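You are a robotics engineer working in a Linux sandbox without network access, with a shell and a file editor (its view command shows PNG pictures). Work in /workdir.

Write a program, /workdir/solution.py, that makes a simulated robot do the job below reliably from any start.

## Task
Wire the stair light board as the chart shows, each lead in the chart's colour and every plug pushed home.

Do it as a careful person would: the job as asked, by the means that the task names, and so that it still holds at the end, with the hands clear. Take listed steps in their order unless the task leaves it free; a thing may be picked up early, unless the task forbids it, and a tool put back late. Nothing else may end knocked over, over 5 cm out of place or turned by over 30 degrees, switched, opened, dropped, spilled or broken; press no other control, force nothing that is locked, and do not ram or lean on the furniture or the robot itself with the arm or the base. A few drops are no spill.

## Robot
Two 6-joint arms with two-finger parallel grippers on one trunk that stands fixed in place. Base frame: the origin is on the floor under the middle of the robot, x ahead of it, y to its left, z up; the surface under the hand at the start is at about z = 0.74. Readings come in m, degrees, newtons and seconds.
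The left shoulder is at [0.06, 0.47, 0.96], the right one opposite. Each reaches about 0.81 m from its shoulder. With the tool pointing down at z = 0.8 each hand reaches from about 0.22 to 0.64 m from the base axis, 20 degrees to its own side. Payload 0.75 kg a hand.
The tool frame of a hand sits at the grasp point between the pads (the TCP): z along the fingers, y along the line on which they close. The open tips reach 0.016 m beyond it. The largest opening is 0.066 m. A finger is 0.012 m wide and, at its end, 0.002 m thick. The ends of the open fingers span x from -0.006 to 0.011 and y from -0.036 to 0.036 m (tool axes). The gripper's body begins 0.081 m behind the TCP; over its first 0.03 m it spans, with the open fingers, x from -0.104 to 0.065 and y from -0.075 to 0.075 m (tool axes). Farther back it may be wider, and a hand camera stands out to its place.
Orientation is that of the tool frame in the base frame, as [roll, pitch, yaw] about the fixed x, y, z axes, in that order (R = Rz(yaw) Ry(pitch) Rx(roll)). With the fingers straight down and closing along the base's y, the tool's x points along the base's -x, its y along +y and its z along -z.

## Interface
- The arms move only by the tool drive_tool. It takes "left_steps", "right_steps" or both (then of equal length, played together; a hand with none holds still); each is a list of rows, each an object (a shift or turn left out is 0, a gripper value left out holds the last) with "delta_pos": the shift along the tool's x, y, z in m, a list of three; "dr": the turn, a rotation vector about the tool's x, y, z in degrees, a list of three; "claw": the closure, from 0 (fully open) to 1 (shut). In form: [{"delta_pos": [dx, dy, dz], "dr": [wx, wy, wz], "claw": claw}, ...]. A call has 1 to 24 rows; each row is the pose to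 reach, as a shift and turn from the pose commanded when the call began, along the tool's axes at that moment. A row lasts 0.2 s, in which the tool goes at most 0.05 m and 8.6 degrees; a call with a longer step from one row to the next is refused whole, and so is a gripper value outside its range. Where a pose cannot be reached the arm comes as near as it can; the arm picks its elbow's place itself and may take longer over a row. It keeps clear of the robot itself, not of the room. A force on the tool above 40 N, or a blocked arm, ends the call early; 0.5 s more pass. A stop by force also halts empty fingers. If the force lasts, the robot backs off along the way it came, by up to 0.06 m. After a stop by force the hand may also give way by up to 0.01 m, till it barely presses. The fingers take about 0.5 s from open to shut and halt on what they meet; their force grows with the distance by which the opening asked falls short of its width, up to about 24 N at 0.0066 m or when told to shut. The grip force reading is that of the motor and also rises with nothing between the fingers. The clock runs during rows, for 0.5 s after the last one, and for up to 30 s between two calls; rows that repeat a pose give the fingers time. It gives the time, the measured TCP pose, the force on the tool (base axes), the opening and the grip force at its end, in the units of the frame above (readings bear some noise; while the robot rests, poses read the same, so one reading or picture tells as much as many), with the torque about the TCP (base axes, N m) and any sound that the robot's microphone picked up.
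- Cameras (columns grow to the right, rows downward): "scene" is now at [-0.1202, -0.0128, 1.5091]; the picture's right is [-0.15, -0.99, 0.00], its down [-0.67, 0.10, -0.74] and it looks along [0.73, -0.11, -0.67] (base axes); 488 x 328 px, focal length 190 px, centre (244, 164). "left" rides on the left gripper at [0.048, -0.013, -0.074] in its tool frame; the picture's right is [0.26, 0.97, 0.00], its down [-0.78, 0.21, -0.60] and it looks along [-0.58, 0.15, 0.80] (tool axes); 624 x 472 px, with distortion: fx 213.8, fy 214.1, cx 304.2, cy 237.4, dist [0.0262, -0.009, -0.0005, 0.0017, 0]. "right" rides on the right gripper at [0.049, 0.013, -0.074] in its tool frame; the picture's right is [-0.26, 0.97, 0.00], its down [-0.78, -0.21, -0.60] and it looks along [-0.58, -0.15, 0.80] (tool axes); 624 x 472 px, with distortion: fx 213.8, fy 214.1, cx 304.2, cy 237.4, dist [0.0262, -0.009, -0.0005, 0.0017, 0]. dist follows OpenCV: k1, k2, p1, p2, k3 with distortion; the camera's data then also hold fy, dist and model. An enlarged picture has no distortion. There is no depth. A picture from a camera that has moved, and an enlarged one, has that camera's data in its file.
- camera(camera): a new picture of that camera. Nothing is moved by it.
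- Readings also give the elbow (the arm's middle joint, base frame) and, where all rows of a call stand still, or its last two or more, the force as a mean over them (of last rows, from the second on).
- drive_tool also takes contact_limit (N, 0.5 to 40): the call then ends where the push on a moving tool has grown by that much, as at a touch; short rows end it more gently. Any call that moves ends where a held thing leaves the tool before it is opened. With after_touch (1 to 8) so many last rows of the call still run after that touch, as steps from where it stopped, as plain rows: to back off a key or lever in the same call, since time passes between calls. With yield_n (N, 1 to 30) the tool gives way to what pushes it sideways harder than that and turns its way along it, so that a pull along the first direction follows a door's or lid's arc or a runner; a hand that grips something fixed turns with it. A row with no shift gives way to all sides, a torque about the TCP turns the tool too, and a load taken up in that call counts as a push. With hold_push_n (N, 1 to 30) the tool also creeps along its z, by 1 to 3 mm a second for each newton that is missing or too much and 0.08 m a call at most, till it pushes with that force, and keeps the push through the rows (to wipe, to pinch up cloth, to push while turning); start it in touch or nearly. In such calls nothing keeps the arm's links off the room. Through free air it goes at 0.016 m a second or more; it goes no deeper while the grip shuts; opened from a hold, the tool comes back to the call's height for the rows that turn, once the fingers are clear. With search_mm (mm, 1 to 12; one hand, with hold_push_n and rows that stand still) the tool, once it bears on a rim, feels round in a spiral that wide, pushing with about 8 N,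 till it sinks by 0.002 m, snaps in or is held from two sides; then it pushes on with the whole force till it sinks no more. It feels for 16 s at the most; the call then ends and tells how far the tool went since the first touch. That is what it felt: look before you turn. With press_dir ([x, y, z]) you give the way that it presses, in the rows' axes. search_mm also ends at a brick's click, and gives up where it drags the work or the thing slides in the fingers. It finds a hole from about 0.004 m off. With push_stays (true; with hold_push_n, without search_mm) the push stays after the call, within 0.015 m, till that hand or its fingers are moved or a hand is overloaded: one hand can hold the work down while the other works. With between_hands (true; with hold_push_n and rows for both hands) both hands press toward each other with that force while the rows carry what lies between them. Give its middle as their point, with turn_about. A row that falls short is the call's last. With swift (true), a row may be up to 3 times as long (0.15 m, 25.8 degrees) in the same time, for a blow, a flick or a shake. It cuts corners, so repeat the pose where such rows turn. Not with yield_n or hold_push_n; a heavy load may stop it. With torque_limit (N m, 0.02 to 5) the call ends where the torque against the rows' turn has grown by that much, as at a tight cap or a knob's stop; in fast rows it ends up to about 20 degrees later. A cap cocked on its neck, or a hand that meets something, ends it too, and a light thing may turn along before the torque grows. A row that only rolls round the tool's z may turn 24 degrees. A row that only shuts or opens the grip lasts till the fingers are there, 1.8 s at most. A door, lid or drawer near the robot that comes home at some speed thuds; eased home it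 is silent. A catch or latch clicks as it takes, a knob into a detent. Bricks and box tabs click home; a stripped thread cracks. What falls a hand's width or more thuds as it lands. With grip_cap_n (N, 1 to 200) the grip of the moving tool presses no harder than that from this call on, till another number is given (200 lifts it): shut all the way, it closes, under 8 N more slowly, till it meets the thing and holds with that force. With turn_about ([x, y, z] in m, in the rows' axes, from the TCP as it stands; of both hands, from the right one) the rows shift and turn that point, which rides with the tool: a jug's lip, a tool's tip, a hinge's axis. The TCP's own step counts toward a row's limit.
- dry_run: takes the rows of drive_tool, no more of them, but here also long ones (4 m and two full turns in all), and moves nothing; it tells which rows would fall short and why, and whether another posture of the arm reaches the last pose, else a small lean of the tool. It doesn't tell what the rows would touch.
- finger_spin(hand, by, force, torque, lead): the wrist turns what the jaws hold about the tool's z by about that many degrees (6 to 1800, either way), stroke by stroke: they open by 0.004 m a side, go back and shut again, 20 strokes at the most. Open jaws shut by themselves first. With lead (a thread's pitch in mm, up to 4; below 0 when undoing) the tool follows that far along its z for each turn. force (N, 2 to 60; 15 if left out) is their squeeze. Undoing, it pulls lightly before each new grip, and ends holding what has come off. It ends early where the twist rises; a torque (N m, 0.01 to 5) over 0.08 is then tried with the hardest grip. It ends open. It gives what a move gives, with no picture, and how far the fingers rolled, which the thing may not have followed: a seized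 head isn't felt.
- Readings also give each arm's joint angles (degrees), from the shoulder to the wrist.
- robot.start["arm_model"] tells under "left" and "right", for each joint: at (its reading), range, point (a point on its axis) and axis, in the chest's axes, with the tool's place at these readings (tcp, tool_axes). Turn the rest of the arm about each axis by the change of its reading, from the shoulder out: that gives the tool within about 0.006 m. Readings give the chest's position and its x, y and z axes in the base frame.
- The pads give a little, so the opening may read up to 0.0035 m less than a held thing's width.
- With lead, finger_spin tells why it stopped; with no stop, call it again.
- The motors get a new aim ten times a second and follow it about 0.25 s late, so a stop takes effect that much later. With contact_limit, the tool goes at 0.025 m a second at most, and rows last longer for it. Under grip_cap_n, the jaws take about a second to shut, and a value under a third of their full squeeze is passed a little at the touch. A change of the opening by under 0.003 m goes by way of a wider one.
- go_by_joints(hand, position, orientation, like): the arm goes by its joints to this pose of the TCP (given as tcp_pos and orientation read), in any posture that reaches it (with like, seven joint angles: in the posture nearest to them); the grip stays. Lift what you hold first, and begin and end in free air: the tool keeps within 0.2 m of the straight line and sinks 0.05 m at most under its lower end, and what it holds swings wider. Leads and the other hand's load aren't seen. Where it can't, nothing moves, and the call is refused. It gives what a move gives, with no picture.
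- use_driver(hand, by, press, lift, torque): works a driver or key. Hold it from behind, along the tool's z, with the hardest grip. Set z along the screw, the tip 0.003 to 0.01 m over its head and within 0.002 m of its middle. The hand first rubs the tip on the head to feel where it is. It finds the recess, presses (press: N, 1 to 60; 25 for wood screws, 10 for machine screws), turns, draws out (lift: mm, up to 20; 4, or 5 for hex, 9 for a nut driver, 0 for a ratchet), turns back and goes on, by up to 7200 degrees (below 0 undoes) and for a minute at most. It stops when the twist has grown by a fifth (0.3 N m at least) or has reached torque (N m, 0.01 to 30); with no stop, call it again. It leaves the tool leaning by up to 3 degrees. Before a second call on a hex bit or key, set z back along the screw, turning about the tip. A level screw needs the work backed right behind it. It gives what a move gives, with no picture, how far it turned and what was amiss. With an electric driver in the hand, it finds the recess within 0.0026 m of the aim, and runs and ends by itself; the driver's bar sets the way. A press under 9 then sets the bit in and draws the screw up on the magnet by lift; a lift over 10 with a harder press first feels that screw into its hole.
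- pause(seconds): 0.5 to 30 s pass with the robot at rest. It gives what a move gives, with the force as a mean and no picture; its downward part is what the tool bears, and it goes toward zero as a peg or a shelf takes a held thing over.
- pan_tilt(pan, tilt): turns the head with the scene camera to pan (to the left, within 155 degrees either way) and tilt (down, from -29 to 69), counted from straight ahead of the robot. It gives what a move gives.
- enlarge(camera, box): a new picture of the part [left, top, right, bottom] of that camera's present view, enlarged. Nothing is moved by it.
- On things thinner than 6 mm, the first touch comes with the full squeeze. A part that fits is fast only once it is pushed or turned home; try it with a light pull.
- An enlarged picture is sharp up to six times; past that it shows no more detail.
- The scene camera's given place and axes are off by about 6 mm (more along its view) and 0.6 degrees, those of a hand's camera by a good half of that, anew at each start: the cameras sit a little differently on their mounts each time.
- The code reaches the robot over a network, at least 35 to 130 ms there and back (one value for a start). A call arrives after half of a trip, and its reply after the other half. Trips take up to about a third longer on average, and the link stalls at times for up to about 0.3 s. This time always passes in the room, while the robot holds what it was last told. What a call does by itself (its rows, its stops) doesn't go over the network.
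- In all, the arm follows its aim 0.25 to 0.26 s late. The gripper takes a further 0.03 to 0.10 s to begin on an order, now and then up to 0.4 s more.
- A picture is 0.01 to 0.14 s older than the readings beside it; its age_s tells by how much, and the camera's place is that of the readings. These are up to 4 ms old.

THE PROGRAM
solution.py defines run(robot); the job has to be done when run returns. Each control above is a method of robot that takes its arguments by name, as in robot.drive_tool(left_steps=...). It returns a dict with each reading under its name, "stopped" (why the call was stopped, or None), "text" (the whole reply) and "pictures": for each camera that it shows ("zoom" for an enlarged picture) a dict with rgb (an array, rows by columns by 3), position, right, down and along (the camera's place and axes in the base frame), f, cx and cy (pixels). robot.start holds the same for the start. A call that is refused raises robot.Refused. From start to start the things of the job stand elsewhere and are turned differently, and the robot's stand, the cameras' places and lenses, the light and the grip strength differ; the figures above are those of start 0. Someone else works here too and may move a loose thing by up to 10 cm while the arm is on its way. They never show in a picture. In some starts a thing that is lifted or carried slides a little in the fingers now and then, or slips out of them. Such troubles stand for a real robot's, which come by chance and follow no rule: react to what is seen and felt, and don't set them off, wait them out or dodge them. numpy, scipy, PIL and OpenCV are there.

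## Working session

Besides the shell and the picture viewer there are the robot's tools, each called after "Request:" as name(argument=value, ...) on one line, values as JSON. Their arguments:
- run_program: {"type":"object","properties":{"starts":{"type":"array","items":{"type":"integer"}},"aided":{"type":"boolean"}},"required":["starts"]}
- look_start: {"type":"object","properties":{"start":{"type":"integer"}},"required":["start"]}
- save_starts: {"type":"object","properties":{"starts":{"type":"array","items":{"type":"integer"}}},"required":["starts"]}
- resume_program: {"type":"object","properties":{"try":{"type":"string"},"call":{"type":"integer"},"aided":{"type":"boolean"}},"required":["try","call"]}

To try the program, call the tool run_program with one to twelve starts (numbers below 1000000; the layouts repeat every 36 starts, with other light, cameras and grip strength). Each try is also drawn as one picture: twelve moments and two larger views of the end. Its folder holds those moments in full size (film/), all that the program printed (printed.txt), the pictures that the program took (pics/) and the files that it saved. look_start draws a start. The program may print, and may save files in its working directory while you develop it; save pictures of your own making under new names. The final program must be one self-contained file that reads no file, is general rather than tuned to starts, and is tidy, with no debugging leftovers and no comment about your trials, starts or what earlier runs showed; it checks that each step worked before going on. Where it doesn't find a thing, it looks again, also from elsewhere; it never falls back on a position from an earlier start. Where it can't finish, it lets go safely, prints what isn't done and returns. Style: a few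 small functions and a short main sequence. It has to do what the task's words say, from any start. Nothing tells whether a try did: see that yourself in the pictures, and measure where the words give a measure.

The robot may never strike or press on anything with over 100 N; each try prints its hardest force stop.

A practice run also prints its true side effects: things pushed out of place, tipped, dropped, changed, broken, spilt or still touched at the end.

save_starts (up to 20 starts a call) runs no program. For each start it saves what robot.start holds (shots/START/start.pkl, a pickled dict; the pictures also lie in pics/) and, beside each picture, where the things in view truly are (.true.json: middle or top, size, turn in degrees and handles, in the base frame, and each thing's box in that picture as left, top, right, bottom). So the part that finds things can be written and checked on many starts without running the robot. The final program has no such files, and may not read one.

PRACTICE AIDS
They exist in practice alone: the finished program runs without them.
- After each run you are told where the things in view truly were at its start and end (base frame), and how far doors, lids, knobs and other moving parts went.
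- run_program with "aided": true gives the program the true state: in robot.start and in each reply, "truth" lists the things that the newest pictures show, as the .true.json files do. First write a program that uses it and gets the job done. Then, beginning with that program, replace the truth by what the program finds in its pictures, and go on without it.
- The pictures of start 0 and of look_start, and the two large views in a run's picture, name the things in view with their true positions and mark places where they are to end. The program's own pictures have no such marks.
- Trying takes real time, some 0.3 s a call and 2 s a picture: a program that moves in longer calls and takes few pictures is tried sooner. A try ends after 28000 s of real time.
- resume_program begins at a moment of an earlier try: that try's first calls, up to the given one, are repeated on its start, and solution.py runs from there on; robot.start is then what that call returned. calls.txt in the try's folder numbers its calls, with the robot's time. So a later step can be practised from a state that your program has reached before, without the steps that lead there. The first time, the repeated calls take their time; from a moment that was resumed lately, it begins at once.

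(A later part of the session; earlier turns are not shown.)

```bash
cd /workdir && wc -l src/*.py && cat src/a_head.py src/b_vision.py
```

```text
  166 src/a_head.py
  257 src/b_vision.py
  247 src/c_arm.py
  248 src/d_scene.py
  234 src/e_plan.py
  329 src/f_work.py
  150 src/g_main.py
    1 src/x_lim.py
    7 src/x_swing.py
   72 src/z_dev.py
 1711 total
"""Wire the stair light board as its chart shows.

The hands and cameras are first calibrated on the board's sockets. Then each plug is picked up,
tipped in the fingers until it can stand upright under a slanting hand, lined up with its socket
by the hand's camera and pushed home.
"""
import copy
import itertools
from contextlib import suppress
from typing import NamedTuple

import cv2
import numpy as np
from scipy import ndimage
from scipy.optimize import least_squares
from scipy.spatial.transform import Rotation

UP = np.array([0.0, 0.0, 1.0])
HANDS, COLOURS = ('left', 'right'), ('red', 'yellow', 'blue')
TABLE_Z, BOARD_Z = 0.74, 0.776

# The board in its own frame: x to its right, y to its back, z up from the middle of its face.
BOARD_HALF = np.array([0.18, 0.12])
DISC_RADIUS = 0.0086
SOCKETS = {name: np.array([u, v, 0]) / 1000 for name, (u, v) in {
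    'downstairs 1': (-58, 92), 'upstairs 1': (58, 92),
    'downstairs 2': (-58, 44), 'upstairs 2': (58, 44),
    'downstairs COM': (-130, 22), 'upstairs COM': (130, 22),
    'fuse OUT': (-150, -45), 'lamp L': (150, -45),
    'fuse IN': (-95, -88), 'lamp N': (95, -88),
    'supply L': (-22, -88), 'supply N': (22, -88)}.items()}
SOCKET_POINTS = np.array(list(SOCKETS.values()))

# A plug: a round body with the pin at its front and the cable at its back.
RADIUS, BODY, PIN = 0.006, 0.030, 0.014
BODY_PROFILE = ((0.015, 0.0049), (0.014, 0.006), (-0.0141, 0.006), (-0.015, 0.0051))


class Trouble(Exception):
    """A step did not work."""


# ---------------------------------------------------------------- geometry

def unit(v):
    return v / np.linalg.norm(v, axis=-1, keepdims=True)


def turn(vector):
    return Rotation.from_rotvec(vector).as_matrix()


def turn_of(matrix):
    return Rotation.from_matrix(matrix).as_rotvec()


def about(axis, angle):
    c, s = np.cos(angle), np.sin(angle)
    i, j = (axis + 1) % 3, (axis + 2) % 3
    matrix = np.eye(3)
    matrix[i, i], matrix[i, j], matrix[j, i], matrix[j, j] = c, -s, s, c
    return matrix


def frame(position, axes):
    pose = np.eye(4)
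    pose[:3, :3], pose[:3, 3] = axes, position
    return pose


def nudge(six):
    return frame(six[:3], turn(six[3:]))


def apply(pose, points):
    return points @ pose[:3, :3].T + pose[:3, 3]


def shifted(pose, shift):
    return frame(pose[:3, 3] + shift, pose[:3, :3])


def level(azimuth):
    return np.array([np.cos(azimuth), np.sin(azimuth), 0.0])


def azimuth_of(vector):
    return np.arctan2(vector[1], vector[0])


def wrapped(angle):
    return (angle + np.pi) % (2 * np.pi) - np.pi


def angle_between(a, b):
    return np.arccos(np.clip(unit(a) @ unit(b), -1, 1))


def square_to(direction):
    """Two unit vectors at right angles to the direction and to each other."""
    first = unit(np.cross(direction, np.eye(3)[np.argmin(np.abs(direction))]))
    return np.array([first, np.cross(direction, first)])


inv = np.linalg.inv
norm = np.linalg.norm


# ---------------------------------------------------------------- kinematics

SHOULDER = np.array([0.06, -0.47, 0.96])
UPPER_ARM, UPPER_BEND, FOREARM, HAND_LENGTH = 0.30594, np.radians(11.31), 0.3, 0.1998
JOINT_LOW = np.radians([-170, -100, 20, -170, -100, -174])
JOINT_HIGH = np.radians([170, 68, 170, 170, 122, 174])
TOOL_AXES = about(1, np.pi / 2)
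MIRROR = {'right': np.diag([1.0, 1, 1, 1]), 'left': np.diag([1.0, -1, 1, 1])}


def forward(hand, q):
    """The tool's pose at these joint angles."""
    fore = about(2, q[0]) @ about(1, q[1] + q[2] - np.pi / 2)
    elbow = SHOULDER + UPPER_ARM * about(2, q[0]) @ about(1, q[1] + UPPER_BEND)[:, 2]
    axes = fore @ about(0, q[3]) @ about(1, q[4]) @ about(0, q[5]) @ TOOL_AXES
    pose = frame(elbow + FOREARM * fore[:, 0] + HAND_LENGTH * axes[:, 2], axes)
    return MIRROR[hand] @ pose @ MIRROR[hand]


def inverse(hand, pose):
    """The joint angles for this pose, the elbow up; beyond reach, those of the straight arm."""
    pose = MIRROR[hand] @ pose @ MIRROR[hand]
    wrist = pose[:3, 3] - HAND_LENGTH * pose[:3, 2] - SHOULDER
    span = np.clip(norm(wrist), 0.05, UPPER_ARM + FOREARM - 1e-6)
    pan, dip = np.arctan2(wrist[1], wrist[0]), np.arctan2(norm(wrist[:2]), wrist[2])
    upper = dip - np.arccos((span ** 2 + UPPER_ARM ** 2 - FOREARM ** 2) / (2 * span * UPPER_ARM))
    fore = dip + np.arccos((span ** 2 + FOREARM ** 2 - UPPER_ARM ** 2) / (2 * span * FOREARM))
    w = (about(2, pan) @ about(1, fore - np.pi / 2)).T @ pose[:3, :3] @ TOOL_AXES.T
    roll = np.arctan2(np.copysign(1, -w[2, 0]) * w[1, 0], abs(w[2, 0]))
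    w = about(0, -roll) @ w
    return np.array([pan, upper - UPPER_BEND, fore - upper + UPPER_BEND,
                     roll, np.arctan2(-w[2, 0], w[0, 0]), np.arctan2(-w[1, 2], w[1, 1])])


def leeway(q):
    """How far, in degrees, the joints are from their limits and from the straight elbow."""
    return np.degrees(min((q - JOINT_LOW).min(), (JOINT_HIGH - q).min()))


def gap_to(pose, axes, point, place, weight):
    """What is missing, in place and in turn, for a point of the tool to be at a place and the tool to have these axes."""
    return np.r_[place - apply(pose, point), weight * turn_of(axes @ pose[:3, :3].T)]


def joint_step(hand, q, now, axes, point, place):
    """The small change of the joints that brings a point of the tool to a place and the tool to these axes."""
    here = forward(hand, q)
    nearby = [forward(hand, q + 1e-5 * change) for change in np.eye(6)]
    slopes = np.array([gap_to(here, pose[:3, :3], point, apply(pose, point), 0.08) for pose in nearby]) / 1e-5
    return np.linalg.solve(slopes @ slopes.T + 4e-5 * np.eye(6), slopes @ gap_to(now, axes, point, place, 0.08))


def joints_near(hand, seed, axes, point, place):
    """Joint angles near to the seed that put a point of the tool at a place, with about these axes."""
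    def misfit(q):
        return np.r_[gap_to(forward(hand, q), axes, point, place, 0.03), 0.015 * (q[3] - seed[3])]

    return least_squares(misfit, np.clip(seed, JOINT_LOW + 0.01, JOINT_HIGH - 0.01), bounds=(JOINT_LOW, JOINT_HIGH)).x

# ---------------------------------------------------------------- pictures

class View:
    """A picture without distortion and the pose of the camera that took it."""

    def __init__(self, picture, pose):
        self.rgb, self.pose = picture['rgb'], pose
        self.f, self.centre = picture['f'], np.array([picture['cx'], picture['cy']]) - 0.5

    def project(self, points, pose=None):
        local = apply(inv(self.pose if pose is None else pose), points)
        return self.f * local[..., :2] / np.maximum(local[..., 2:], 1e-4) + self.centre

    def ray(self, pixels):
        flat = (pixels - self.centre) / self.f
        return np.concatenate([flat, np.ones_like(flat[..., :1])], -1) @ self.pose[:3, :3].T

    def on_level(self, pixels, z):
        ray = self.ray(pixels)
        return self.pose[:3, 3] + ray * (z - self.pose[2, 3]) / ray[..., 2:]

    def pixel_size(self, point):
        return apply(inv(self.pose), point)[2] / self.f

    def shows(self, pixels):
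        return np.all((pixels > 1) & (pixels < np.array(self.rgb.shape[1::-1]) - 2), axis=-1)

    def sample(self, pixels, image=None):
        pixels = np.clip(pixels, -9, 9999).astype(np.float32)
        return cv2.remap(self.rgb if image is None else image, pixels, None, cv2.INTER_LINEAR)

    def flatten(self, plane, half, step):
        """The picture laid onto the x-y plane of a frame, and the place of each pixel in it."""
        x, y = np.meshgrid(np.arange(-half[0], half[0], step), np.arange(-half[1], half[1], step))
        places = np.dstack([x, y, np.zeros_like(x)])
        return self.sample(self.project(apply(plane, places))), places


def camera_pose(picture):
    axes = np.array([picture['right'], picture['down'], picture['along']]).T
    return frame(picture['position'], turn(turn_of(axes)))


def disc(diameter):
    size = max(1, int(diameter) | 1)
    return cv2.getStructuringElement(cv2.MORPH_ELLIPSE, (size, size))


def colour_mask(rgb, colour):
    r, g, b = np.moveaxis(rgb.astype(np.float32), -1, 0)
    if colour == 'red':
        mask = (r > 1.5 * np.maximum(g, b) + 15) & (g < 1.6 * b + 20)
    elif colour == 'yellow':
        mask = (np.minimum(r, g) > 1.55 * b + 15) & (g > 0.6 * r) & (r > 0.85 * g)
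    else:
        mask = (b > 1.3 * g + 6) & (b > 1.6 * r + 25)
    return mask.astype(np.uint8)


def colour_strength(rgb, colour):
    weights = {'red': (1, -0.5, -0.5), 'yellow': (0.5, 0.5, -1), 'blue': (-1, 0, 1)}[colour]
    return rgb.astype(np.float32) @ np.array(weights, np.float32)


def tends_to(rgb, colour):
    """Where this one of the leads' colours is the nearest."""
    strengths = [colour_strength(rgb, other) / np.sqrt(2 if other == 'blue' else 1.5) for other in COLOURS]
    return np.argmax(strengths, axis=0) == COLOURS.index(colour)


def cable_mask(view, colour, near):
    """What has a lead's colour, thin lines that blend with their ground included, with a margin."""
    width = 0.008 / view.pixel_size(near)
    ridges = cv2.morphologyEx(colour_strength(view.rgb, colour), cv2.MORPH_TOPHAT, disc(width)) > 30
    return cv2.dilate(colour_mask(view.rgb, colour) | (ridges & tends_to(view.rgb, colour)), disc(width))


def find_edges(view, image, pixels, normals, reach, inside=None):
    """Where the image falls off most steeply along each normal, and how steeply."""
    steps = np.arange(-reach - 2, reach + 2.01, 0.5)
    line = pixels[:, None] + steps[None, :, None] * normals[:, None]
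    profile = view.sample(line, image)
    fall = cv2.GaussianBlur(profile[:, :-2] - profile[:, 2:], (5, 1), 1.0)
    score = fall * np.exp(-0.5 * (steps[1:-1] / (reach + 1)) ** 2)
    if inside is not None:
        score = score * (view.sample(line - 2.5 * normals[:, None], inside)[:, 1:-1] > 0.5)
    best = 1 + np.argmax(score[:, 1:-1], axis=1)
    rows = np.arange(len(best))
    a, b, c = fall[rows, best - 1], fall[rows, best], fall[rows, best + 1]
    offset = steps[best + 1] + 0.5 * np.clip(0.5 * (a - c) / np.minimum(a - 2 * b + c, -1e-3), -1, 1)
    found = pixels + offset[:, None] * normals
    return found, np.where(view.shows(found) & (score[rows, best] > 0), b, 0)


# ---------------------------------------------------------------- finding the board

def dark_discs(view, plane, half, step=0.0007):
    """The middles, in the plane's frame, of dark round spots about the size of a socket."""
    flat, places = view.flatten(plane, half, step)
    grey = flat.max(axis=2)
    white = cv2.morphologyEx(grey, cv2.MORPH_CLOSE, np.ones((int(0.03 / step),) * 2))
    dark = ((grey < 0.6 * white) & (white > 70)).astype(np.uint8)
    dark = cv2.morphologyEx(dark, cv2.MORPH_OPEN, disc(0.003 / step))
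    spots = []
    for outline in cv2.findContours(dark, cv2.RETR_EXTERNAL, cv2.CHAIN_APPROX_NONE)[0]:
        area = cv2.contourArea(outline)
        if 0.55 < area * step ** 2 / (np.pi * DISC_RADIUS ** 2) < 1.6:
            middle, (short, long), _ = cv2.fitEllipse(outline)
            if short > 0.68 * long and abs(area / (np.pi / 4 * short * long) - 1) < 0.035:
                spots.append(places[0, 0] + step * np.array([*middle, 0]))
    return np.array(spots).reshape(-1, 3)


def vivid(rgb):
    return (np.ptp(rgb, axis=-1) > 0.42 * rgb.max(axis=-1)).astype(np.uint8)


def coloured_dots(view, plane, half, step=0.0007):
    """The middles, in the plane's frame, of the dots with which the chart draws its plugs."""
    flat, places = view.flatten(plane, half, step)
    depth = step * cv2.distanceTransform(vivid(flat), cv2.DIST_L2, 5)
    peaks = (depth > 0.0052) & (depth > cv2.dilate(depth, disc(0.016 / step)) - 0.001)
    count, labels, _, middles = cv2.connectedComponentsWithStats(peaks.astype(np.uint8))
    return np.array([places[0, 0] + step * np.array([*middles[n], 0]) for n in range(1, count)
                     if depth[labels == n].max() < 0.0105]).reshape(-1, 3)


def match_sockets(spots, yaws, farthest):
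    """The turn and shift of the socket pattern that fits the spots best."""
    best, most = np.eye(4), 0
    for yaw in np.radians(yaws):
        pattern = SOCKET_POINTS @ about(2, yaw).T
        shifts = (spots[:, None] - pattern).reshape(-1, 3)
        gaps = norm(spots[None, :, None] - pattern[None, None] - shifts[:, None, None], axis=-1)
        scores = np.exp(-(gaps.min(axis=2) / 0.012) ** 2).sum(axis=1) - norm(shifts, axis=1)
        scores[norm(shifts, axis=1) > farthest] = 0
        if scores.size and scores.max() > most:
            best, most = frame(shifts[scores.argmax()], about(2, yaw)), scores.max()
    return best


def sight_sockets(view, plane, find_spots, farthest, yaws=(-5, 0, 5)):
    """The pose of the socket pattern as this picture shows it, the sockets seen and their pixels; or None."""
    plane = plane @ match_sockets(find_spots(view, plane, BOARD_HALF + farthest), yaws, farthest)
    for gate in (0.018, 0.008, 0.003):
        spots = find_spots(view, plane, BOARD_HALF + 0.01, 0.0005)
        gaps = norm(spots[:, None] - SOCKET_POINTS, axis=-1)
        near = gaps.min(axis=1) < gate
        if near.sum() < 5:
            return None
        points = SOCKET_POINTS[gaps.argmin(axis=1)[near]]
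        pixels = view.project(apply(plane, spots[near]))

        def misfit(six):
            return np.r_[(view.project(apply(plane @ nudge(six), points)) - pixels).ravel(), six[3:]]

        fit = least_squares(misfit, np.zeros(6), loss='soft_l1')
        plane = plane @ nudge(fit.x)
    return (plane, points, pixels) if np.abs(fit.fun).max() < 1.5 else None


# ---------------------------------------------------------------- finding plugs

class Plug(NamedTuple):
    """The middle of a plug's body and the way that its pin points."""
    middle: np.ndarray
    way: np.ndarray

    @property
    def tip(self):
        return self.middle + (BODY / 2 + PIN) * self.way

    def moved(self, pose):
        return Plug(apply(pose, self.middle), pose[:3, :3] @ self.way)

    def changed(self, five):
        return Plug(self.middle + five[:3], unit(self.way + five[3:] @ square_to(self.way)))


def stands(plug):
    return plug.way[2] < -0.93


def silhouette(view, plug):
    """Points on the outline of a plug, from its middle, and their outward normals in the picture."""
    side = unit(np.cross(plug.way, view.pose[:3, 3] - plug.middle))
    angles = np.linspace(0, 2 * np.pi, 60, endpoint=False)
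    ring = np.outer(np.cos(angles), side) + np.outer(np.sin(angles), np.cross(plug.way, side))
    corners = np.concatenate([along * plug.way + radius * ring for along, radius in BODY_PROFILE])
    hull = cv2.convexHull(view.project(plug.middle + corners).astype(np.float32), returnPoints=False)[:, 0]
    corners = corners[np.r_[hull, hull[0]]]
    sides = np.diff(view.project(plug.middle + corners), axis=0)
    lengths = norm(sides, axis=1) * np.where(np.abs(np.diff(corners @ plug.way)) > BODY / 2, 0.4, 1)
    stations = np.interp((np.arange(100) + 0.5) / 100 * lengths.sum(), np.r_[0, np.cumsum(lengths)],
                         np.arange(len(corners)))
    index = stations.astype(int)
    points = corners[index] + (stations - index)[:, None] * np.diff(corners, axis=0)[index]
    bare = np.abs(points @ side) > np.where(points @ plug.way > 0, 0.0024, 0.0042)
    points, tangents = points[bare], sides[index[bare]]
    for sign in (-1, 1):
        sleeve = np.linspace(-0.0185 * plug.way + sign * 0.0035 * side, -0.0245 * plug.way + sign * 0.00265 * side, 8)
        points = np.r_[points, sleeve]
        tangents = np.r_[tangents, np.gradient(view.project(plug.middle + sleeve), axis=0)]
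    normals = unit(tangents)[:, ::-1] * [1, -1]
    outward = view.project(plug.middle + points) - view.project(plug.middle)
    return points, normals * np.sign(np.sum(normals * outward, axis=1))[:, None]


def fit_outline(view, image, inside, outline, guess, prior, slack):
    """Fit a round thing's outline to where the image falls off; also gives the share of it that fits."""
    thing = guess
    for reach in slack * np.array([1, 0.7, 0.4, 0.2, 0.1, 0.05]) / view.pixel_size(guess.middle):
        points, normals = outline(thing)
        found, fall = find_edges(view, image, view.project(thing.middle + points), normals, max(1.5, reach), inside)

        def misfit(five):
            new = thing.changed(five)
            moved = new.middle + points + np.cross(np.cross(thing.way, new.way), points)
            gaps = np.sum((view.project(moved) - found) * normals, axis=1)[fall > 3] / max(0.4, 0.2 * reach)
            return np.r_[np.sign(gaps) * np.sqrt(np.log1p(gaps ** 2)), prior(new), five * [30, 30, 30, 1, 1]]

        fit = least_squares(misfit, np.zeros(5), x_scale=[1e-3, 1e-3, 1e-3, 0.05, 0.05], max_nfev=12)
        thing = thing.changed(fit.x)
    return thing, np.sum(np.abs(fit.fun[:np.sum(fall > 3)]) < 1.4) / max(len(points), 30)


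def fit_plug(view, colour, guess, prior, tool=None):
    """Fit a plug to the picture; with the tool's pose, allow for what the fingers hide and shade."""
    def outline(plug):
        points, normals = silhouette(view, plug)
        if tool is None:
            return points - 0.45 * view.pixel_size(plug.middle) * normals @ view.pose[:3, :2].T, normals
        local, eye = apply(inv(tool), plug.middle + points), apply(inv(tool), view.pose[:3, 3])
        x, y, z = np.linspace(local, (local + eye) / 2, 20).T
        hidden = np.any((np.abs(y) > 0.0056) & (z < 0.017) & (np.abs(x - 0.0025) < 0.0113 - 0.13 * z), axis=1)
        return points[~hidden], normals[~hidden]

    rgb = view.rgb if tool is None else view.rgb * (180 / (view.rgb.max(axis=2, keepdims=True) + np.float32(30)))
    inside = colour_mask(rgb, colour).astype(np.float32)
    return fit_outline(view, colour_strength(rgb, colour), inside, outline, guess, prior, 0.004)


def fit_socket(view, guess, slack=0.005):
    """The middle of the socket's dark disc near the guess, and the share of its rim that was seen."""
    ring = DISC_RADIUS * np.array([level(angle) for angle in np.linspace(0, 2 * np.pi, 60, endpoint=False)])

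    def outline(socket):
        pixels = view.project(socket.middle + ring)
        normals = unit(np.roll(pixels, 1, axis=0) - np.roll(pixels, -1, axis=0))[:, ::-1] * [1, -1]
        return ring, normals * np.sign(np.sum(normals * (pixels - pixels.mean(axis=0)), axis=1))[:, None]

    grey = view.rgb.max(axis=2).astype(np.float32)
    white = np.percentile(view.sample(view.project(guess + 2 * ring)[None], grey), 70)
    socket, share = fit_outline(view, -np.minimum(grey, white), (grey < 0.5 * white).astype(np.float32), outline,
                                Plug(guess, UP), lambda s: [(s.middle[2] - guess[2]) / 0.0005, *s.way[:2] * 500], slack)
    return socket.middle, share
```

```bash
cd /workdir && cat src/c_arm.py src/d_scene.py
```

```text
# ---------------------------------------------------------------- the arms

class Rig:
    """The robot with its latest readings."""

    def __init__(self, robot):
        self.robot, self.readings = robot, dict(robot.start)
        self.lenses = dict(robot.start['pictures'])
        self.arms = {hand: Arm(self, hand) for hand in HANDS}
        self.scene_mount = np.eye(4)
        self.snapped = False

    def call(self, name, **arguments):
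        try:
            reply = getattr(self.robot, name)(**arguments)
        except self.robot.Refused as refusal:
            raise Trouble(f'{name} was refused: {refusal}') from None
        self.readings.update(reply)
        self.snapped |= 'snap' in str(reply.get('heard'))
        return reply

    def enlarge(self, camera, pose, points, margin):
        """An enlarged picture round some points, for a camera that is about at this pose."""
        lens = self.lenses[camera]
        size = np.array(lens['rgb'].shape[1::-1])
        local = apply(inv(pose), np.atleast_2d(points))
        depth = np.maximum(local[:, 2:], 0.03)
        pixels = lens['f'] * local[:, :2] / depth + [lens['cx'], lens['cy']]
        low, high = (pixels - lens['f'] * margin / depth).min(0), (pixels + lens['f'] * margin / depth).max(0)
        low, high = np.clip(low, 0, size), np.clip(high, 0, size)
        half = size / 2 * np.clip(((high - low) / size).max(), 1 / 6, 1)
        middle = np.clip((low + high) / 2, half, size - half)
        box = np.round(np.r_[middle - half, middle + half]).astype(int).tolist()
        return self.call('enlarge', camera=camera, box=box)['pictures']['zoom']

    def overview(self, points, margin):
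        picture = self.enlarge('scene', camera_pose(self.lenses['scene']) @ self.scene_mount, points, margin)
        return View(picture, camera_pose(picture) @ self.scene_mount)


class Arm:
    """One arm. Poses are true ones: the readings put right by the joint offsets and the camera's seat."""

    # How far a joint gives for each newton metre.
    GIVE = np.radians([0.2, 0.27, 0.21, 0.1, 0.1, 0.1])

    def __init__(self, rig, hand):
        self.rig, self.hand = rig, hand
        self.offsets, self.mount = np.zeros(6), np.eye(4)
        self.camera = inv(self.read_pose()) @ camera_pose(rig.lenses[hand])
        self.command = self.read_joints()
        self.held, self.freshly_held = None, False

    def reading(self, name):
        return self.rig.readings[f'{self.hand}_{name}']

    def read_pose(self):
        return frame(self.reading('tcp_pos'),
                     Rotation.from_euler('xyz', self.reading('orientation'), degrees=True).as_matrix())

    def read_joints(self):
        return np.radians(np.delete(self.reading('joint angles'), 2))

    def joints(self):
        return self.read_joints() + self.offsets

    def lag(self, q, rising):
        """How far the joints stay above their command, from weight and friction, as their angles rise or fall."""
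        reach = norm((forward(self.hand, q)[:3, 3] - shoulder(self.hand))[:2])
        return np.radians(np.where(rising, [-0.12, 0.45, -0.08, 0, 0, 0], [0.12, 0.1 + 3.1 * reach, 0.48, 0, 0, 0]))

    def correction(self, q, offsets):
        return forward(self.hand, q + offsets) @ inv(forward(self.hand, q))

    def pose(self):
        return self.correction(self.read_joints(), self.offsets) @ self.read_pose()

    def look(self, points, margin):
        picture = self.rig.enlarge(self.hand, self.pose() @ self.camera @ self.mount, points, margin)
        return View(picture, self.correction(self.read_joints(), self.offsets) @ camera_pose(picture) @ self.mount)

    def pose_in(self, view):
        return view.pose @ inv(self.camera @ self.mount)

    def move(self, name, command, **arguments):
        """Make a call that moves the arm to this command."""
        reply = self.rig.call(name, **arguments)
        self.command = command
        if reply['stopped'] or 'out of reach' in reply['text']:
            self.command = self.read_joints()
            raise Trouble(reply['stopped'] or f'the {self.hand} hand fell short of its aim')

    def swing(self, q):
        """Go through free air by the joints, the way being left to the robot."""
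        aim = forward(self.hand, q - self.offsets)
        self.move('go_by_joints', q - self.offsets, hand=self.hand, position=aim[:3, 3].tolist(),
                  orientation=Rotation.from_matrix(aim[:3, :3]).as_euler('xyz', degrees=True).tolist(),
                  like=np.insert(np.degrees(q - self.offsets), 2, 0).tolist())

    def drive(self, commands, pace):
        """Pass through these joint commands, by at most `pace` metres a row."""
        rows = [self.command]
        for command in commands:
            change = command - rows[-1]
            poses = [forward(self.hand, rows[-1] + part * change) for part in np.linspace(0, 1, 9)]
            steps = [inv(a) @ b for a, b in zip(poses, poses[1:])]
            count = 8 * max(max(norm(s[:3, 3]) / pace, norm(turn_of(s[:3, :3])) / 0.13) for s in steps)
            rows += list(np.linspace(rows[-1], command, int(count) + 2)[1:])
        for first in range(1, len(rows), 24):
            start = inv(forward(self.hand, self.command))
            steps = [start @ forward(self.hand, row) for row in rows[first:first + 24]]
            self.move('drive_tool', rows[first + len(steps) - 1], **{f'{self.hand}_steps': [
                {'delta_pos': s[:3, 3].tolist(), 'dr': np.degrees(turn_of(s[:3, :3])).tolist()} for s in steps]})

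    def travel(self, path, pace=0.035):
        """Pass through these joint angles, the joints' lag allowed for."""
        changes = np.diff([self.joints(), *path], axis=0)
        self.drive([q - self.offsets - self.lag(q, change > 0) for q, change in zip(path, changes)], pace)

    def steer(self, axes, point, place, touching=False):
        """One correcting step for a point of the tool; in touch, the arm is left to rise by itself."""
        change = joint_step(self.hand, self.joints(), self.pose(), axes, point, place)
        slack = self.read_joints() - self.command - self.lag(self.joints(), change > 0)
        taken_up = np.array([1, change[1] > 0 or not touching, 1, 0, 0, 0]) * (np.abs(change) > 0.0008)
        self.drive([self.command + change + slack * taken_up * (slack * change > 0)], 0.012)

    def bear(self, axes, point, place, force):
        """Step toward a place and bear straight down with this force there, or pull straight up."""
        q = self.joints()
        change = joint_step(self.hand, q, self.pose(), axes, point, place)
        heights = np.array([apply(forward(self.hand, q + 1e-5 * step), point)[2] for step in np.eye(6)])
        levers = (heights - apply(forward(self.hand, q), point)[2]) / 1e-5
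        self.drive([self.read_joints() + change - self.lag(q, change > 0) - force * levers * self.GIVE], 0.025)

    def settle(self, axes, point, place, across, upward):
        """Steer till the point is within these distances of its place."""
        for _ in range(4):
            if norm((apply(self.pose(), point) - place) / [across, across, upward]) > 1:
                self.steer(axes, point, place)

    def relax(self):
        """Take back a push."""
        q = self.read_joints()
        self.drive([q - (self.lag(q, True) + self.lag(q, False)) / 2], 0.02)

    def grip(self, width, force=200):
        self.rig.call('drive_tool', **{f'{self.hand}_steps': [{'claw': 1 - width / 0.066}]}, grip_cap_n=force)


def hand_pose(position, azimuth, lean):
    """The hand leaning so that its fingers point toward the azimuth, the camera on the underside.

    With a lean below zero they point the other way and the camera is on top.
    """
    return frame(position, about(2, azimuth) @ about(1, np.pi - lean))


def shoulder(hand):
    return apply(MIRROR[hand], SHOULDER)


def bearing(hand, point):
    return azimuth_of(point - shoulder(hand))


# Out of the way and out of the overview, with the hand's camera on the board.
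PARKED = inverse('right', hand_pose([0.35, -0.47, 1.1], 0.7, 0.7) @ nudge([0, 0, 0, 0, 0, -0.4]))


# ---------------------------------------------------------------- calibration

def flat_on_table(plane, view, z):
    """The level pose at this height that looks, in the picture, like the given one."""
    origin, along = view.on_level(view.project(apply(plane, np.array([[0, 0, 0], [0.1, 0, 0]]))), z)
    return frame(origin, about(2, azimuth_of(along - origin)))


def find_board(rig):
    for tilt in (50, 42, 58):
        rig.call('pan_tilt', pan=0, tilt=tilt)
        rig.lenses['scene'] = rig.call('camera', camera='scene')['pictures']['scene']
        middle = frame([0.45, 0, BOARD_Z], about(2, -np.pi / 2))
        view = rig.overview(middle[:3, 3], 0.24)
        sight = sight_sockets(view, middle, dark_discs, 0.3, range(-40, 41, 3))
        if sight and len(sight[1]) >= 9:
            return flat_on_table(sight[0], view, BOARD_Z)
    raise Trouble('the board was not found')


def survey_poses(arm, board):
    """Poses of many kinds from which the hand's camera sees the board's sockets."""
    middle = board[:3, 3]
    side = 1 if arm.hand == 'left' else -1
    for swing, lean, roll in ((0, 15, 0), (35, 35, 0), (-35, 30, -60), (0, 30, -150), (0, 10, -90),
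                              (0, 10, 80), (10, 35, 140), (0, -10, 0)):
        pose = hand_pose([0, 0, 0], bearing(arm.hand, middle) + side * np.radians(swing), np.radians(lean))
        pose = pose @ nudge([0, 0, 0, 0, 0, side * np.radians(roll)])
        sight = pose[:3, :3] @ unit(np.array([-0.2, 0, 1]))
        eye = middle + sight * 0.19 / sight[2]
        for back in np.arange(0, 0.2, 0.02):
            pose[:3, 3] = eye - pose[:3, :3] @ arm.camera[:3, 3] - back * level(bearing(arm.hand, middle))
            q = inverse(arm.hand, pose)
            if leeway(q) > 3 and abs(q[4]) > 0.3 and pose[0, 3] < middle[0] + 0.06:
                yield q
                break


def calibrate(rig, board):
    """Fit the joint offsets, the cameras' seats and the board's place to pictures of the sockets."""
    shots = []
    for arm in rig.arms.values():
        for q in (*survey_poses(arm, board), PARKED):
            with suppress(Trouble):
                arm.swing(q)
            view = arm.look(apply(board, SOCKET_POINTS), 0.03)
            sight = sight_sockets(view, board, dark_discs, 0.06)
            if sight:
                shots.append((arm, arm.read_joints(), view, *sight[1:]))
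    view = rig.overview(apply(board, SOCKET_POINTS), 0.03)
    sight = sight_sockets(view, board, dark_discs, 0.03)
    if not sight or any(sum(shot[0] is arm for shot in shots) < 4 for arm in rig.arms.values()):
        raise Trouble('too few pictures showed the sockets')
    shots.append((None, None, view, *sight[1:]))
    per_arm = [0.035] * 6 + [0.004] * 3 + [0.006] * 3
    spread = np.array([0.03, 0.03, 0.001, 0.05] + [0.007] * 3 + [0.012] * 3 + per_arm * 2)

    def unpack(x):
        x = x * spread
        return (board @ nudge([*x[:3], 0, 0, x[3]]), nudge(x[4:10]),
                {hand: (part[:6], nudge(part[6:])) for hand, part in zip(HANDS, (x[10:22], x[22:]))})

    def misfit(x):
        place, scene_mount, parts = unpack(x)
        rows = [0.5 * x]
        for arm, q, view, points, pixels in shots:
            pose = (arm.correction(q, parts[arm.hand][0]) @ view.pose @ parts[arm.hand][1] if arm
                    else view.pose @ scene_mount)
            rows.append((view.project(apply(place, points), pose) - pixels).ravel() * (1 if arm else 3))
        return np.concatenate(rows)

    fit = least_squares(misfit, np.zeros(len(spread)), loss='soft_l1')
    board, rig.scene_mount, parts = unpack(fit.x)
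    for hand, arm in rig.arms.items():
        arm.offsets, arm.mount = parts[hand]
    note('calibrated', len(shots), np.std(fit.fun[len(spread):]), board[:3, 3], np.degrees(np.arctan2(board[1, 0], board[0, 0])), {h: (np.degrees(a.offsets).round(2), (1000 * a.mount[:3, 3]).round(1)) for h, a in rig.arms.items()})
    return board

# ---------------------------------------------------------------- the chart

EASY_REACH = 0.36
CHART_CORNERS = np.array([[-0.203, -0.137, 0], [0.203, -0.137, 0], [0.203, 0.157, 0], [-0.203, 0.157, 0]])


class Wire(NamedTuple):
    colour: str
    ends: tuple


def trace_wires(view, chart):
    """The coloured lines of the chart, each with the sockets that it joins."""
    step = 0.0007
    flat, places = view.flatten(chart, BOARD_HALF, step)
    columns, rows = np.round((SOCKET_POINTS - places[0, 0])[:, :2] / step).astype(int).T
    wires = []
    for colour in COLOURS:
        drawn = cv2.morphologyEx(vivid(flat) * tends_to(flat, colour), cv2.MORPH_CLOSE, disc(0.006 / step))
        lines = cv2.connectedComponents(drawn)[1][rows, columns]
        wires += [Wire(colour, tuple(name for name, line in zip(SOCKETS, lines) if line == label))
                  for label in set(lines) - {0}]
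    return wires


def urgency(board, wire):
    """Wires at the board's sides can wait; of the others, those that are hard to reach go in first."""
    middle = np.mean([SOCKETS[end] for end in wire.ends], axis=0)
    return abs(middle[0]) < 0.1, abs(apply(board, middle)[0] - EASY_REACH)


def read_chart(rig, board):
    """The wires to be laid, in their order, and the corners of the chart's sheet."""
    for behind, margin in itertools.product((0.3, 0.36, 0.24), (0.26, 0.36)):
        middle = np.array([board[0, 3] + behind, board[1, 3], 0.88])
        view = rig.overview(middle, margin)
        for yaw in np.radians([-90, -80, -100, -70, -110]):
            sight = sight_sockets(view, frame(middle, about(2, yaw) @ about(0, 1.12)), coloured_dots, 0.22)
            wires = trace_wires(view, sight[0]) if sight else []
            if len(wires) == len(SOCKETS) // 2 and all(len(wire.ends) == 2 for wire in wires):
                eye = view.pose[:3, 3]
                rays = apply(sight[0], CHART_CORNERS) - eye
                wires.sort(key=lambda wire: urgency(board, wire), reverse=True)
                return wires, eye + rays * (TABLE_Z - eye[2]) / rays[:2, 2].mean()
    raise Trouble('the chart could not be read')


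# ---------------------------------------------------------------- the table

# What stands on the board: middle, half size and height, with room to spare over the rockers.
SWITCHES = [((x, 0.071), (0.026, 0.023), 0.006) for x in (-0.13, 0.13)]
ROCKERS = [((x, 0.071), (0.009, 0.015), 0.018) for x in (-0.13, 0.13)]
FUSE, LAMP = ((-0.142, -0.09), (0.023, 0.011), 0.012), ((0.146, -0.088), (0.019, 0.019), 0.018)
STAND_EDGE, STAND_Z = 0.19, 0.835
CELL, MAP_CORNER, MAP_CELLS = 0.002, np.array([-0.1, -0.9]), np.array([600, 900])


def box_corners(middle, half, height):
    return np.array(list(itertools.product(*[(m - h, m + h) for m, h in zip(middle, half)], (0, height))))


def cells(points):
    return np.clip(np.round((points[..., :2] - MAP_CORNER) / CELL).astype(np.int32), 0, MAP_CELLS - 1)


def height_map(solids):
    """The heights over the table of solids, each given by its points, a margin and its top."""
    heights = np.full(MAP_CELLS, TABLE_Z, np.float32)
    for points, margin, top in sorted(solids, key=lambda solid: solid[2]):
        hull = cv2.convexHull(np.ascontiguousarray(cells(np.array(points))[:, ::-1]))
        cv2.fillConvexPoly(heights, hull, float(top))
        cv2.polylines(heights, [hull], True, float(top), max(1, round(2 * margin / CELL)))
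    return heights


def height_at(heights, points):
    return heights[tuple(np.moveaxis(cells(points), -1, 0))]


def cable_map(points):
    """The heights of cables, given by points on them, with their loops filled in."""
    heights = np.full(MAP_CELLS, TABLE_Z, np.float32)
    np.maximum.at(heights, tuple(cells(points).T), points[:, 2])
    return cv2.morphologyEx(cv2.dilate(heights, disc(0.01 / CELL)), cv2.MORPH_CLOSE, disc(0.04 / CELL))


class Obstacles(NamedTuple):
    """Height maps: of what the hand must not touch, of what it had better keep away from, and of the cables."""
    hard: np.ndarray
    soft: np.ndarray
    cables: np.ndarray


class Scene:
    """What is known of the table: the board, the chart, the plugs in their sockets and the loose ones."""

    def __init__(self, board, wires, chart):
        self.board, self.face, self.wires, self.chart = board, None, wires, chart
        self.standing, self.home, self.loose = set(), set(), []
        self.cables = cable_map(np.zeros((0, 3)))
        self.strangers, self.trying, self.setbacks, self.layings = {}, (None, None), [], 0

    def without(self, plugs):
        """The scene as it will be when these loose plugs are gone."""
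        scene = copy.copy(self)
        scene.loose = [(colour, plug) for colour, plug in self.loose if not any(plug is gone for gone in plugs)]
        return scene

    def socket(self, name):
        return apply(self.board, SOCKETS[name])

    def seated(self, name):
        return Plug(self.socket(name) + BODY / 2 * UP, -UP)

    def anchor(self, wire):
        """The end of a wire that is already plugged in, if there is one."""
        return next((end for end in wire.ends if end in self.home), None)

    def lying(self, colour):
        return [plug for its_colour, plug in self.loose if its_colour == colour]

    def floor(self, point):
        """The height of what a plug would lie on at this point."""
        local = apply(inv(self.board), point)[:2]
        return max((self.board[2, 3] + height for middle, half, height in (((0, 0), BOARD_HALF, 0), *SWITCHES)
                    if np.all(np.abs(local - middle) < half)), default=TABLE_Z)

    def obstacles(self, taken, also=()):
        """What is in the way of a hand that takes this plug; the sockets named besides count as filled."""
        face = self.board[2, 3]
        hard = [(apply(self.board, box_corners((0, 0), BOARD_HALF, 0)), 0.001, face),
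                (box_corners((STAND_EDGE - 0.2, 0), (0.2, 1), 0), 0.005, STAND_Z)]
        hard += [(apply(self.board, box_corners(*part)), 0.001, face + part[2])
                 for part in (*SWITCHES, *ROCKERS, FUSE, LAMP)]
        hard += [(edge, 0.025, edge[0][2] + 0.06) for edge in np.linspace(self.chart[:2], self.chart[:1:-1], 8)]
        filled = {name for name in (*self.standing, *also) if norm(self.seated(name).middle - taken.middle) > 0.011}
        hard += [([self.socket(name)] * 2, RADIUS + 0.002, face + 0.045) for name in filled]
        soft = [(points, margin + 0.01, top + 0.008 * (top > face)) for points, margin, top in hard]
        soft += [([self.socket(name)] * 2, 0.018, face + 0.085) for name in filled]
        for wire in self.wires:
            ends = [self.socket(end) for end in wire.ends if end in filled]
            if len(ends) == 1 and not stands(taken):
                soft += [([ends[0], ends[0] + part * (taken.middle - ends[0])], 0.008, face + height)
                         for part, height in ((0.35, 0.085), (0.5, 0.06), (0.65, 0.035))]
        others = [plug for _, plug in self.loose if norm(plug.middle - taken.middle) > 0.011]
        lying = [([plug.middle - 0.018 * plug.way, plug.middle + 0.012 * plug.way], RADIUS, plug.middle[2] + RADIUS)
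                 for plug in others]
        return Obstacles(height_map(hard + lying), height_map(soft + lying), self.cables)

    def lookalikes(self):
        """Coloured things that are no loose plugs, each by the points round it."""
        return ([self.chart] + [apply(self.board, box_corners(*part)) for part in (FUSE, LAMP)]
                + [self.socket(name) + box_corners((0, 0), (0.007, 0.007), 0.034) for name in self.standing])


def loose_plugs(view, scene, colour):
    """The plugs of a colour that lie in this picture: the thick parts of what has that colour."""
    mask = colour_mask(cv2.resize(view.rgb, None, fx=2, fy=2, interpolation=cv2.INTER_LINEAR), colour)
    for points in scene.lookalikes():
        if apply(inv(view.pose), points)[:, 2].min() > 0.02:
            cv2.fillConvexPoly(mask, cv2.convexHull(np.round(2 * view.project(points)).astype(np.int32)), 0)
    mask = cv2.morphologyEx(mask, cv2.MORPH_CLOSE, disc(3))
    pixels = np.argwhere(mask)[:, ::-1]
    sizes = apply(inv(view.pose), view.on_level(pixels / 2 - 0.25, (TABLE_Z + BOARD_Z) / 2))[:, 2] / view.f / 2
    thick = np.zeros_like(mask)
    thick[mask > 0] = cv2.distanceTransform(mask, cv2.DIST_L2, 5)[mask > 0] * sizes > 0.0042
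    count, labels = cv2.connectedComponents(thick)
    plugs = []
    for label in range(1, count):
        pixels = np.argwhere(labels == label)[:, ::-1] / 2 - 0.25
        floor = scene.floor(view.on_level(pixels.mean(axis=0), scene.board[2, 3] + RADIUS))
        points = view.on_level(pixels, floor + RADIUS)
        middle = points.mean(axis=0)
        way = np.linalg.eigh((points - middle).T @ (points - middle))[1][:, 2]
        ends = view.project(middle + np.array([-1, 1])[:, None, None] * np.linspace(0.019, 0.03, 12)[:, None] * way)
        if 0.012 < np.ptp(points @ way) < 0.04 and view.shows(ends).all():
            behind, before = view.sample(2 * ends + 0.5, mask).mean(axis=1)
            plugs.append(Plug(middle, way if behind >= before else -way))
    return plugs


def add_loose(view, scene):
    for colour in COLOURS:
        scene.loose += [(colour, plug) for plug in loose_plugs(view, scene, colour)
                        if all(norm(known.middle - plug.middle) > 0.011 for known in scene.lying(colour))]


def face_picture(view, board, margin=0.0, step=0.001):
    """The board's face, or what lies at its place, as if seen from straight above."""
    return cv2.GaussianBlur(view.flatten(board, BOARD_HALF + margin, step)[0].max(axis=2), (0, 0), 0.0015 / step)


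def follow_board(view, scene):
    """The board's pose, from where the picture shows its face."""
    board = scene.board
    for margin, yaws in ((0.12, range(-24, 25, 3)), (0.008, np.arange(-2, 2.1, 0.25))):
        matches = []
        for yaw in np.radians(yaws):
            turned = board @ nudge([0, 0, 0, 0, 0, yaw])
            scores = cv2.matchTemplate(face_picture(view, turned, margin), scene.face, cv2.TM_CCOEFF_NORMED)
            _, score, _, (column, row) = cv2.minMaxLoc(scores)
            matches.append((score, turned @ nudge([column / 1000 - margin, row / 1000 - margin, 0, 0, 0, 0])))
        score, board = max(matches, key=lambda match: match[0])
    moved = norm(apply(board, SOCKET_POINTS) - apply(scene.board, SOCKET_POINTS), axis=1).max()
    note('board', round(score, 2), mm(moved), 'MOVED' * bool(score > 0.4 and moved > 0.003))
    return board if score > 0.4 and moved > 0.003 else scene.board


def look_round(rig, scene):
    """The room over the board as the head and the two parked hands see it."""
    corners = apply(scene.board, box_corners((0, 0), (0.25, 0.19), 0.14))
    return [rig.overview(corners, 0), *(arm.look(corners, 0) for arm in rig.arms.values())]


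def find_cables(views, board):
    """Map the cables that arch over the board: they rise from it where all the views have the same colour."""
    points = apply(board, np.stack(np.mgrid[-0.25:0.25:0.003, -0.19:0.19:0.003, 0.024:0.14:0.003], -1))
    pixels = [view.project(points).reshape(len(points), -1, 2) for view in views]
    found = []
    for colour in COLOURS:
        filled = np.all([view.sample(at, cable_mask(view, colour, board[:3, 3])) for view, at in zip(views, pixels)], 0)
        parts = ndimage.label(filled.reshape(points.shape[:3]), np.ones((3, 3, 3)))[0]
        found.append(points[np.isin(parts, np.setdiff1d(parts[..., 0], 0))])
    return cable_map(np.concatenate(found))


def shows_plug(views, socket):
    """Whether most of the views have a lead's colour where a plug in this socket would be."""
    bodies = [view.sample(view.project(socket + np.outer(np.linspace(0.006, 0.028, 12), UP))[None]) for view in views]
    return np.median([np.max([colour_mask(body, colour) for colour in COLOURS], axis=0).mean() for body in bodies]) > 0.5


def survey(rig, scene):
    """Look the table over: has the board moved, do the plugs still stand, and where do loose ones lie?"""
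    views = [rig.overview(box_corners((0.5, y), (0.27, 0.27), 0) + TABLE_Z * UP, 0.01)
             for y in scene.board[1, 3] + np.array([0, 0.44, -0.44])]
    if scene.face is None:
        scene.face = face_picture(views[0], scene.board)
    scene.board = follow_board(views[0], scene)
    around = look_round(rig, scene)
    scene.standing = {socket for socket in scene.standing if shows_plug(around, scene.socket(socket))}
    scene.home &= scene.standing
    if all(len(scene.standing.intersection(wire.ends)) != 1 for wire in scene.wires):
        scene.cables = find_cables(around, scene.board)
    scene.loose = []
    for view in views:
        add_loose(view, scene)
```

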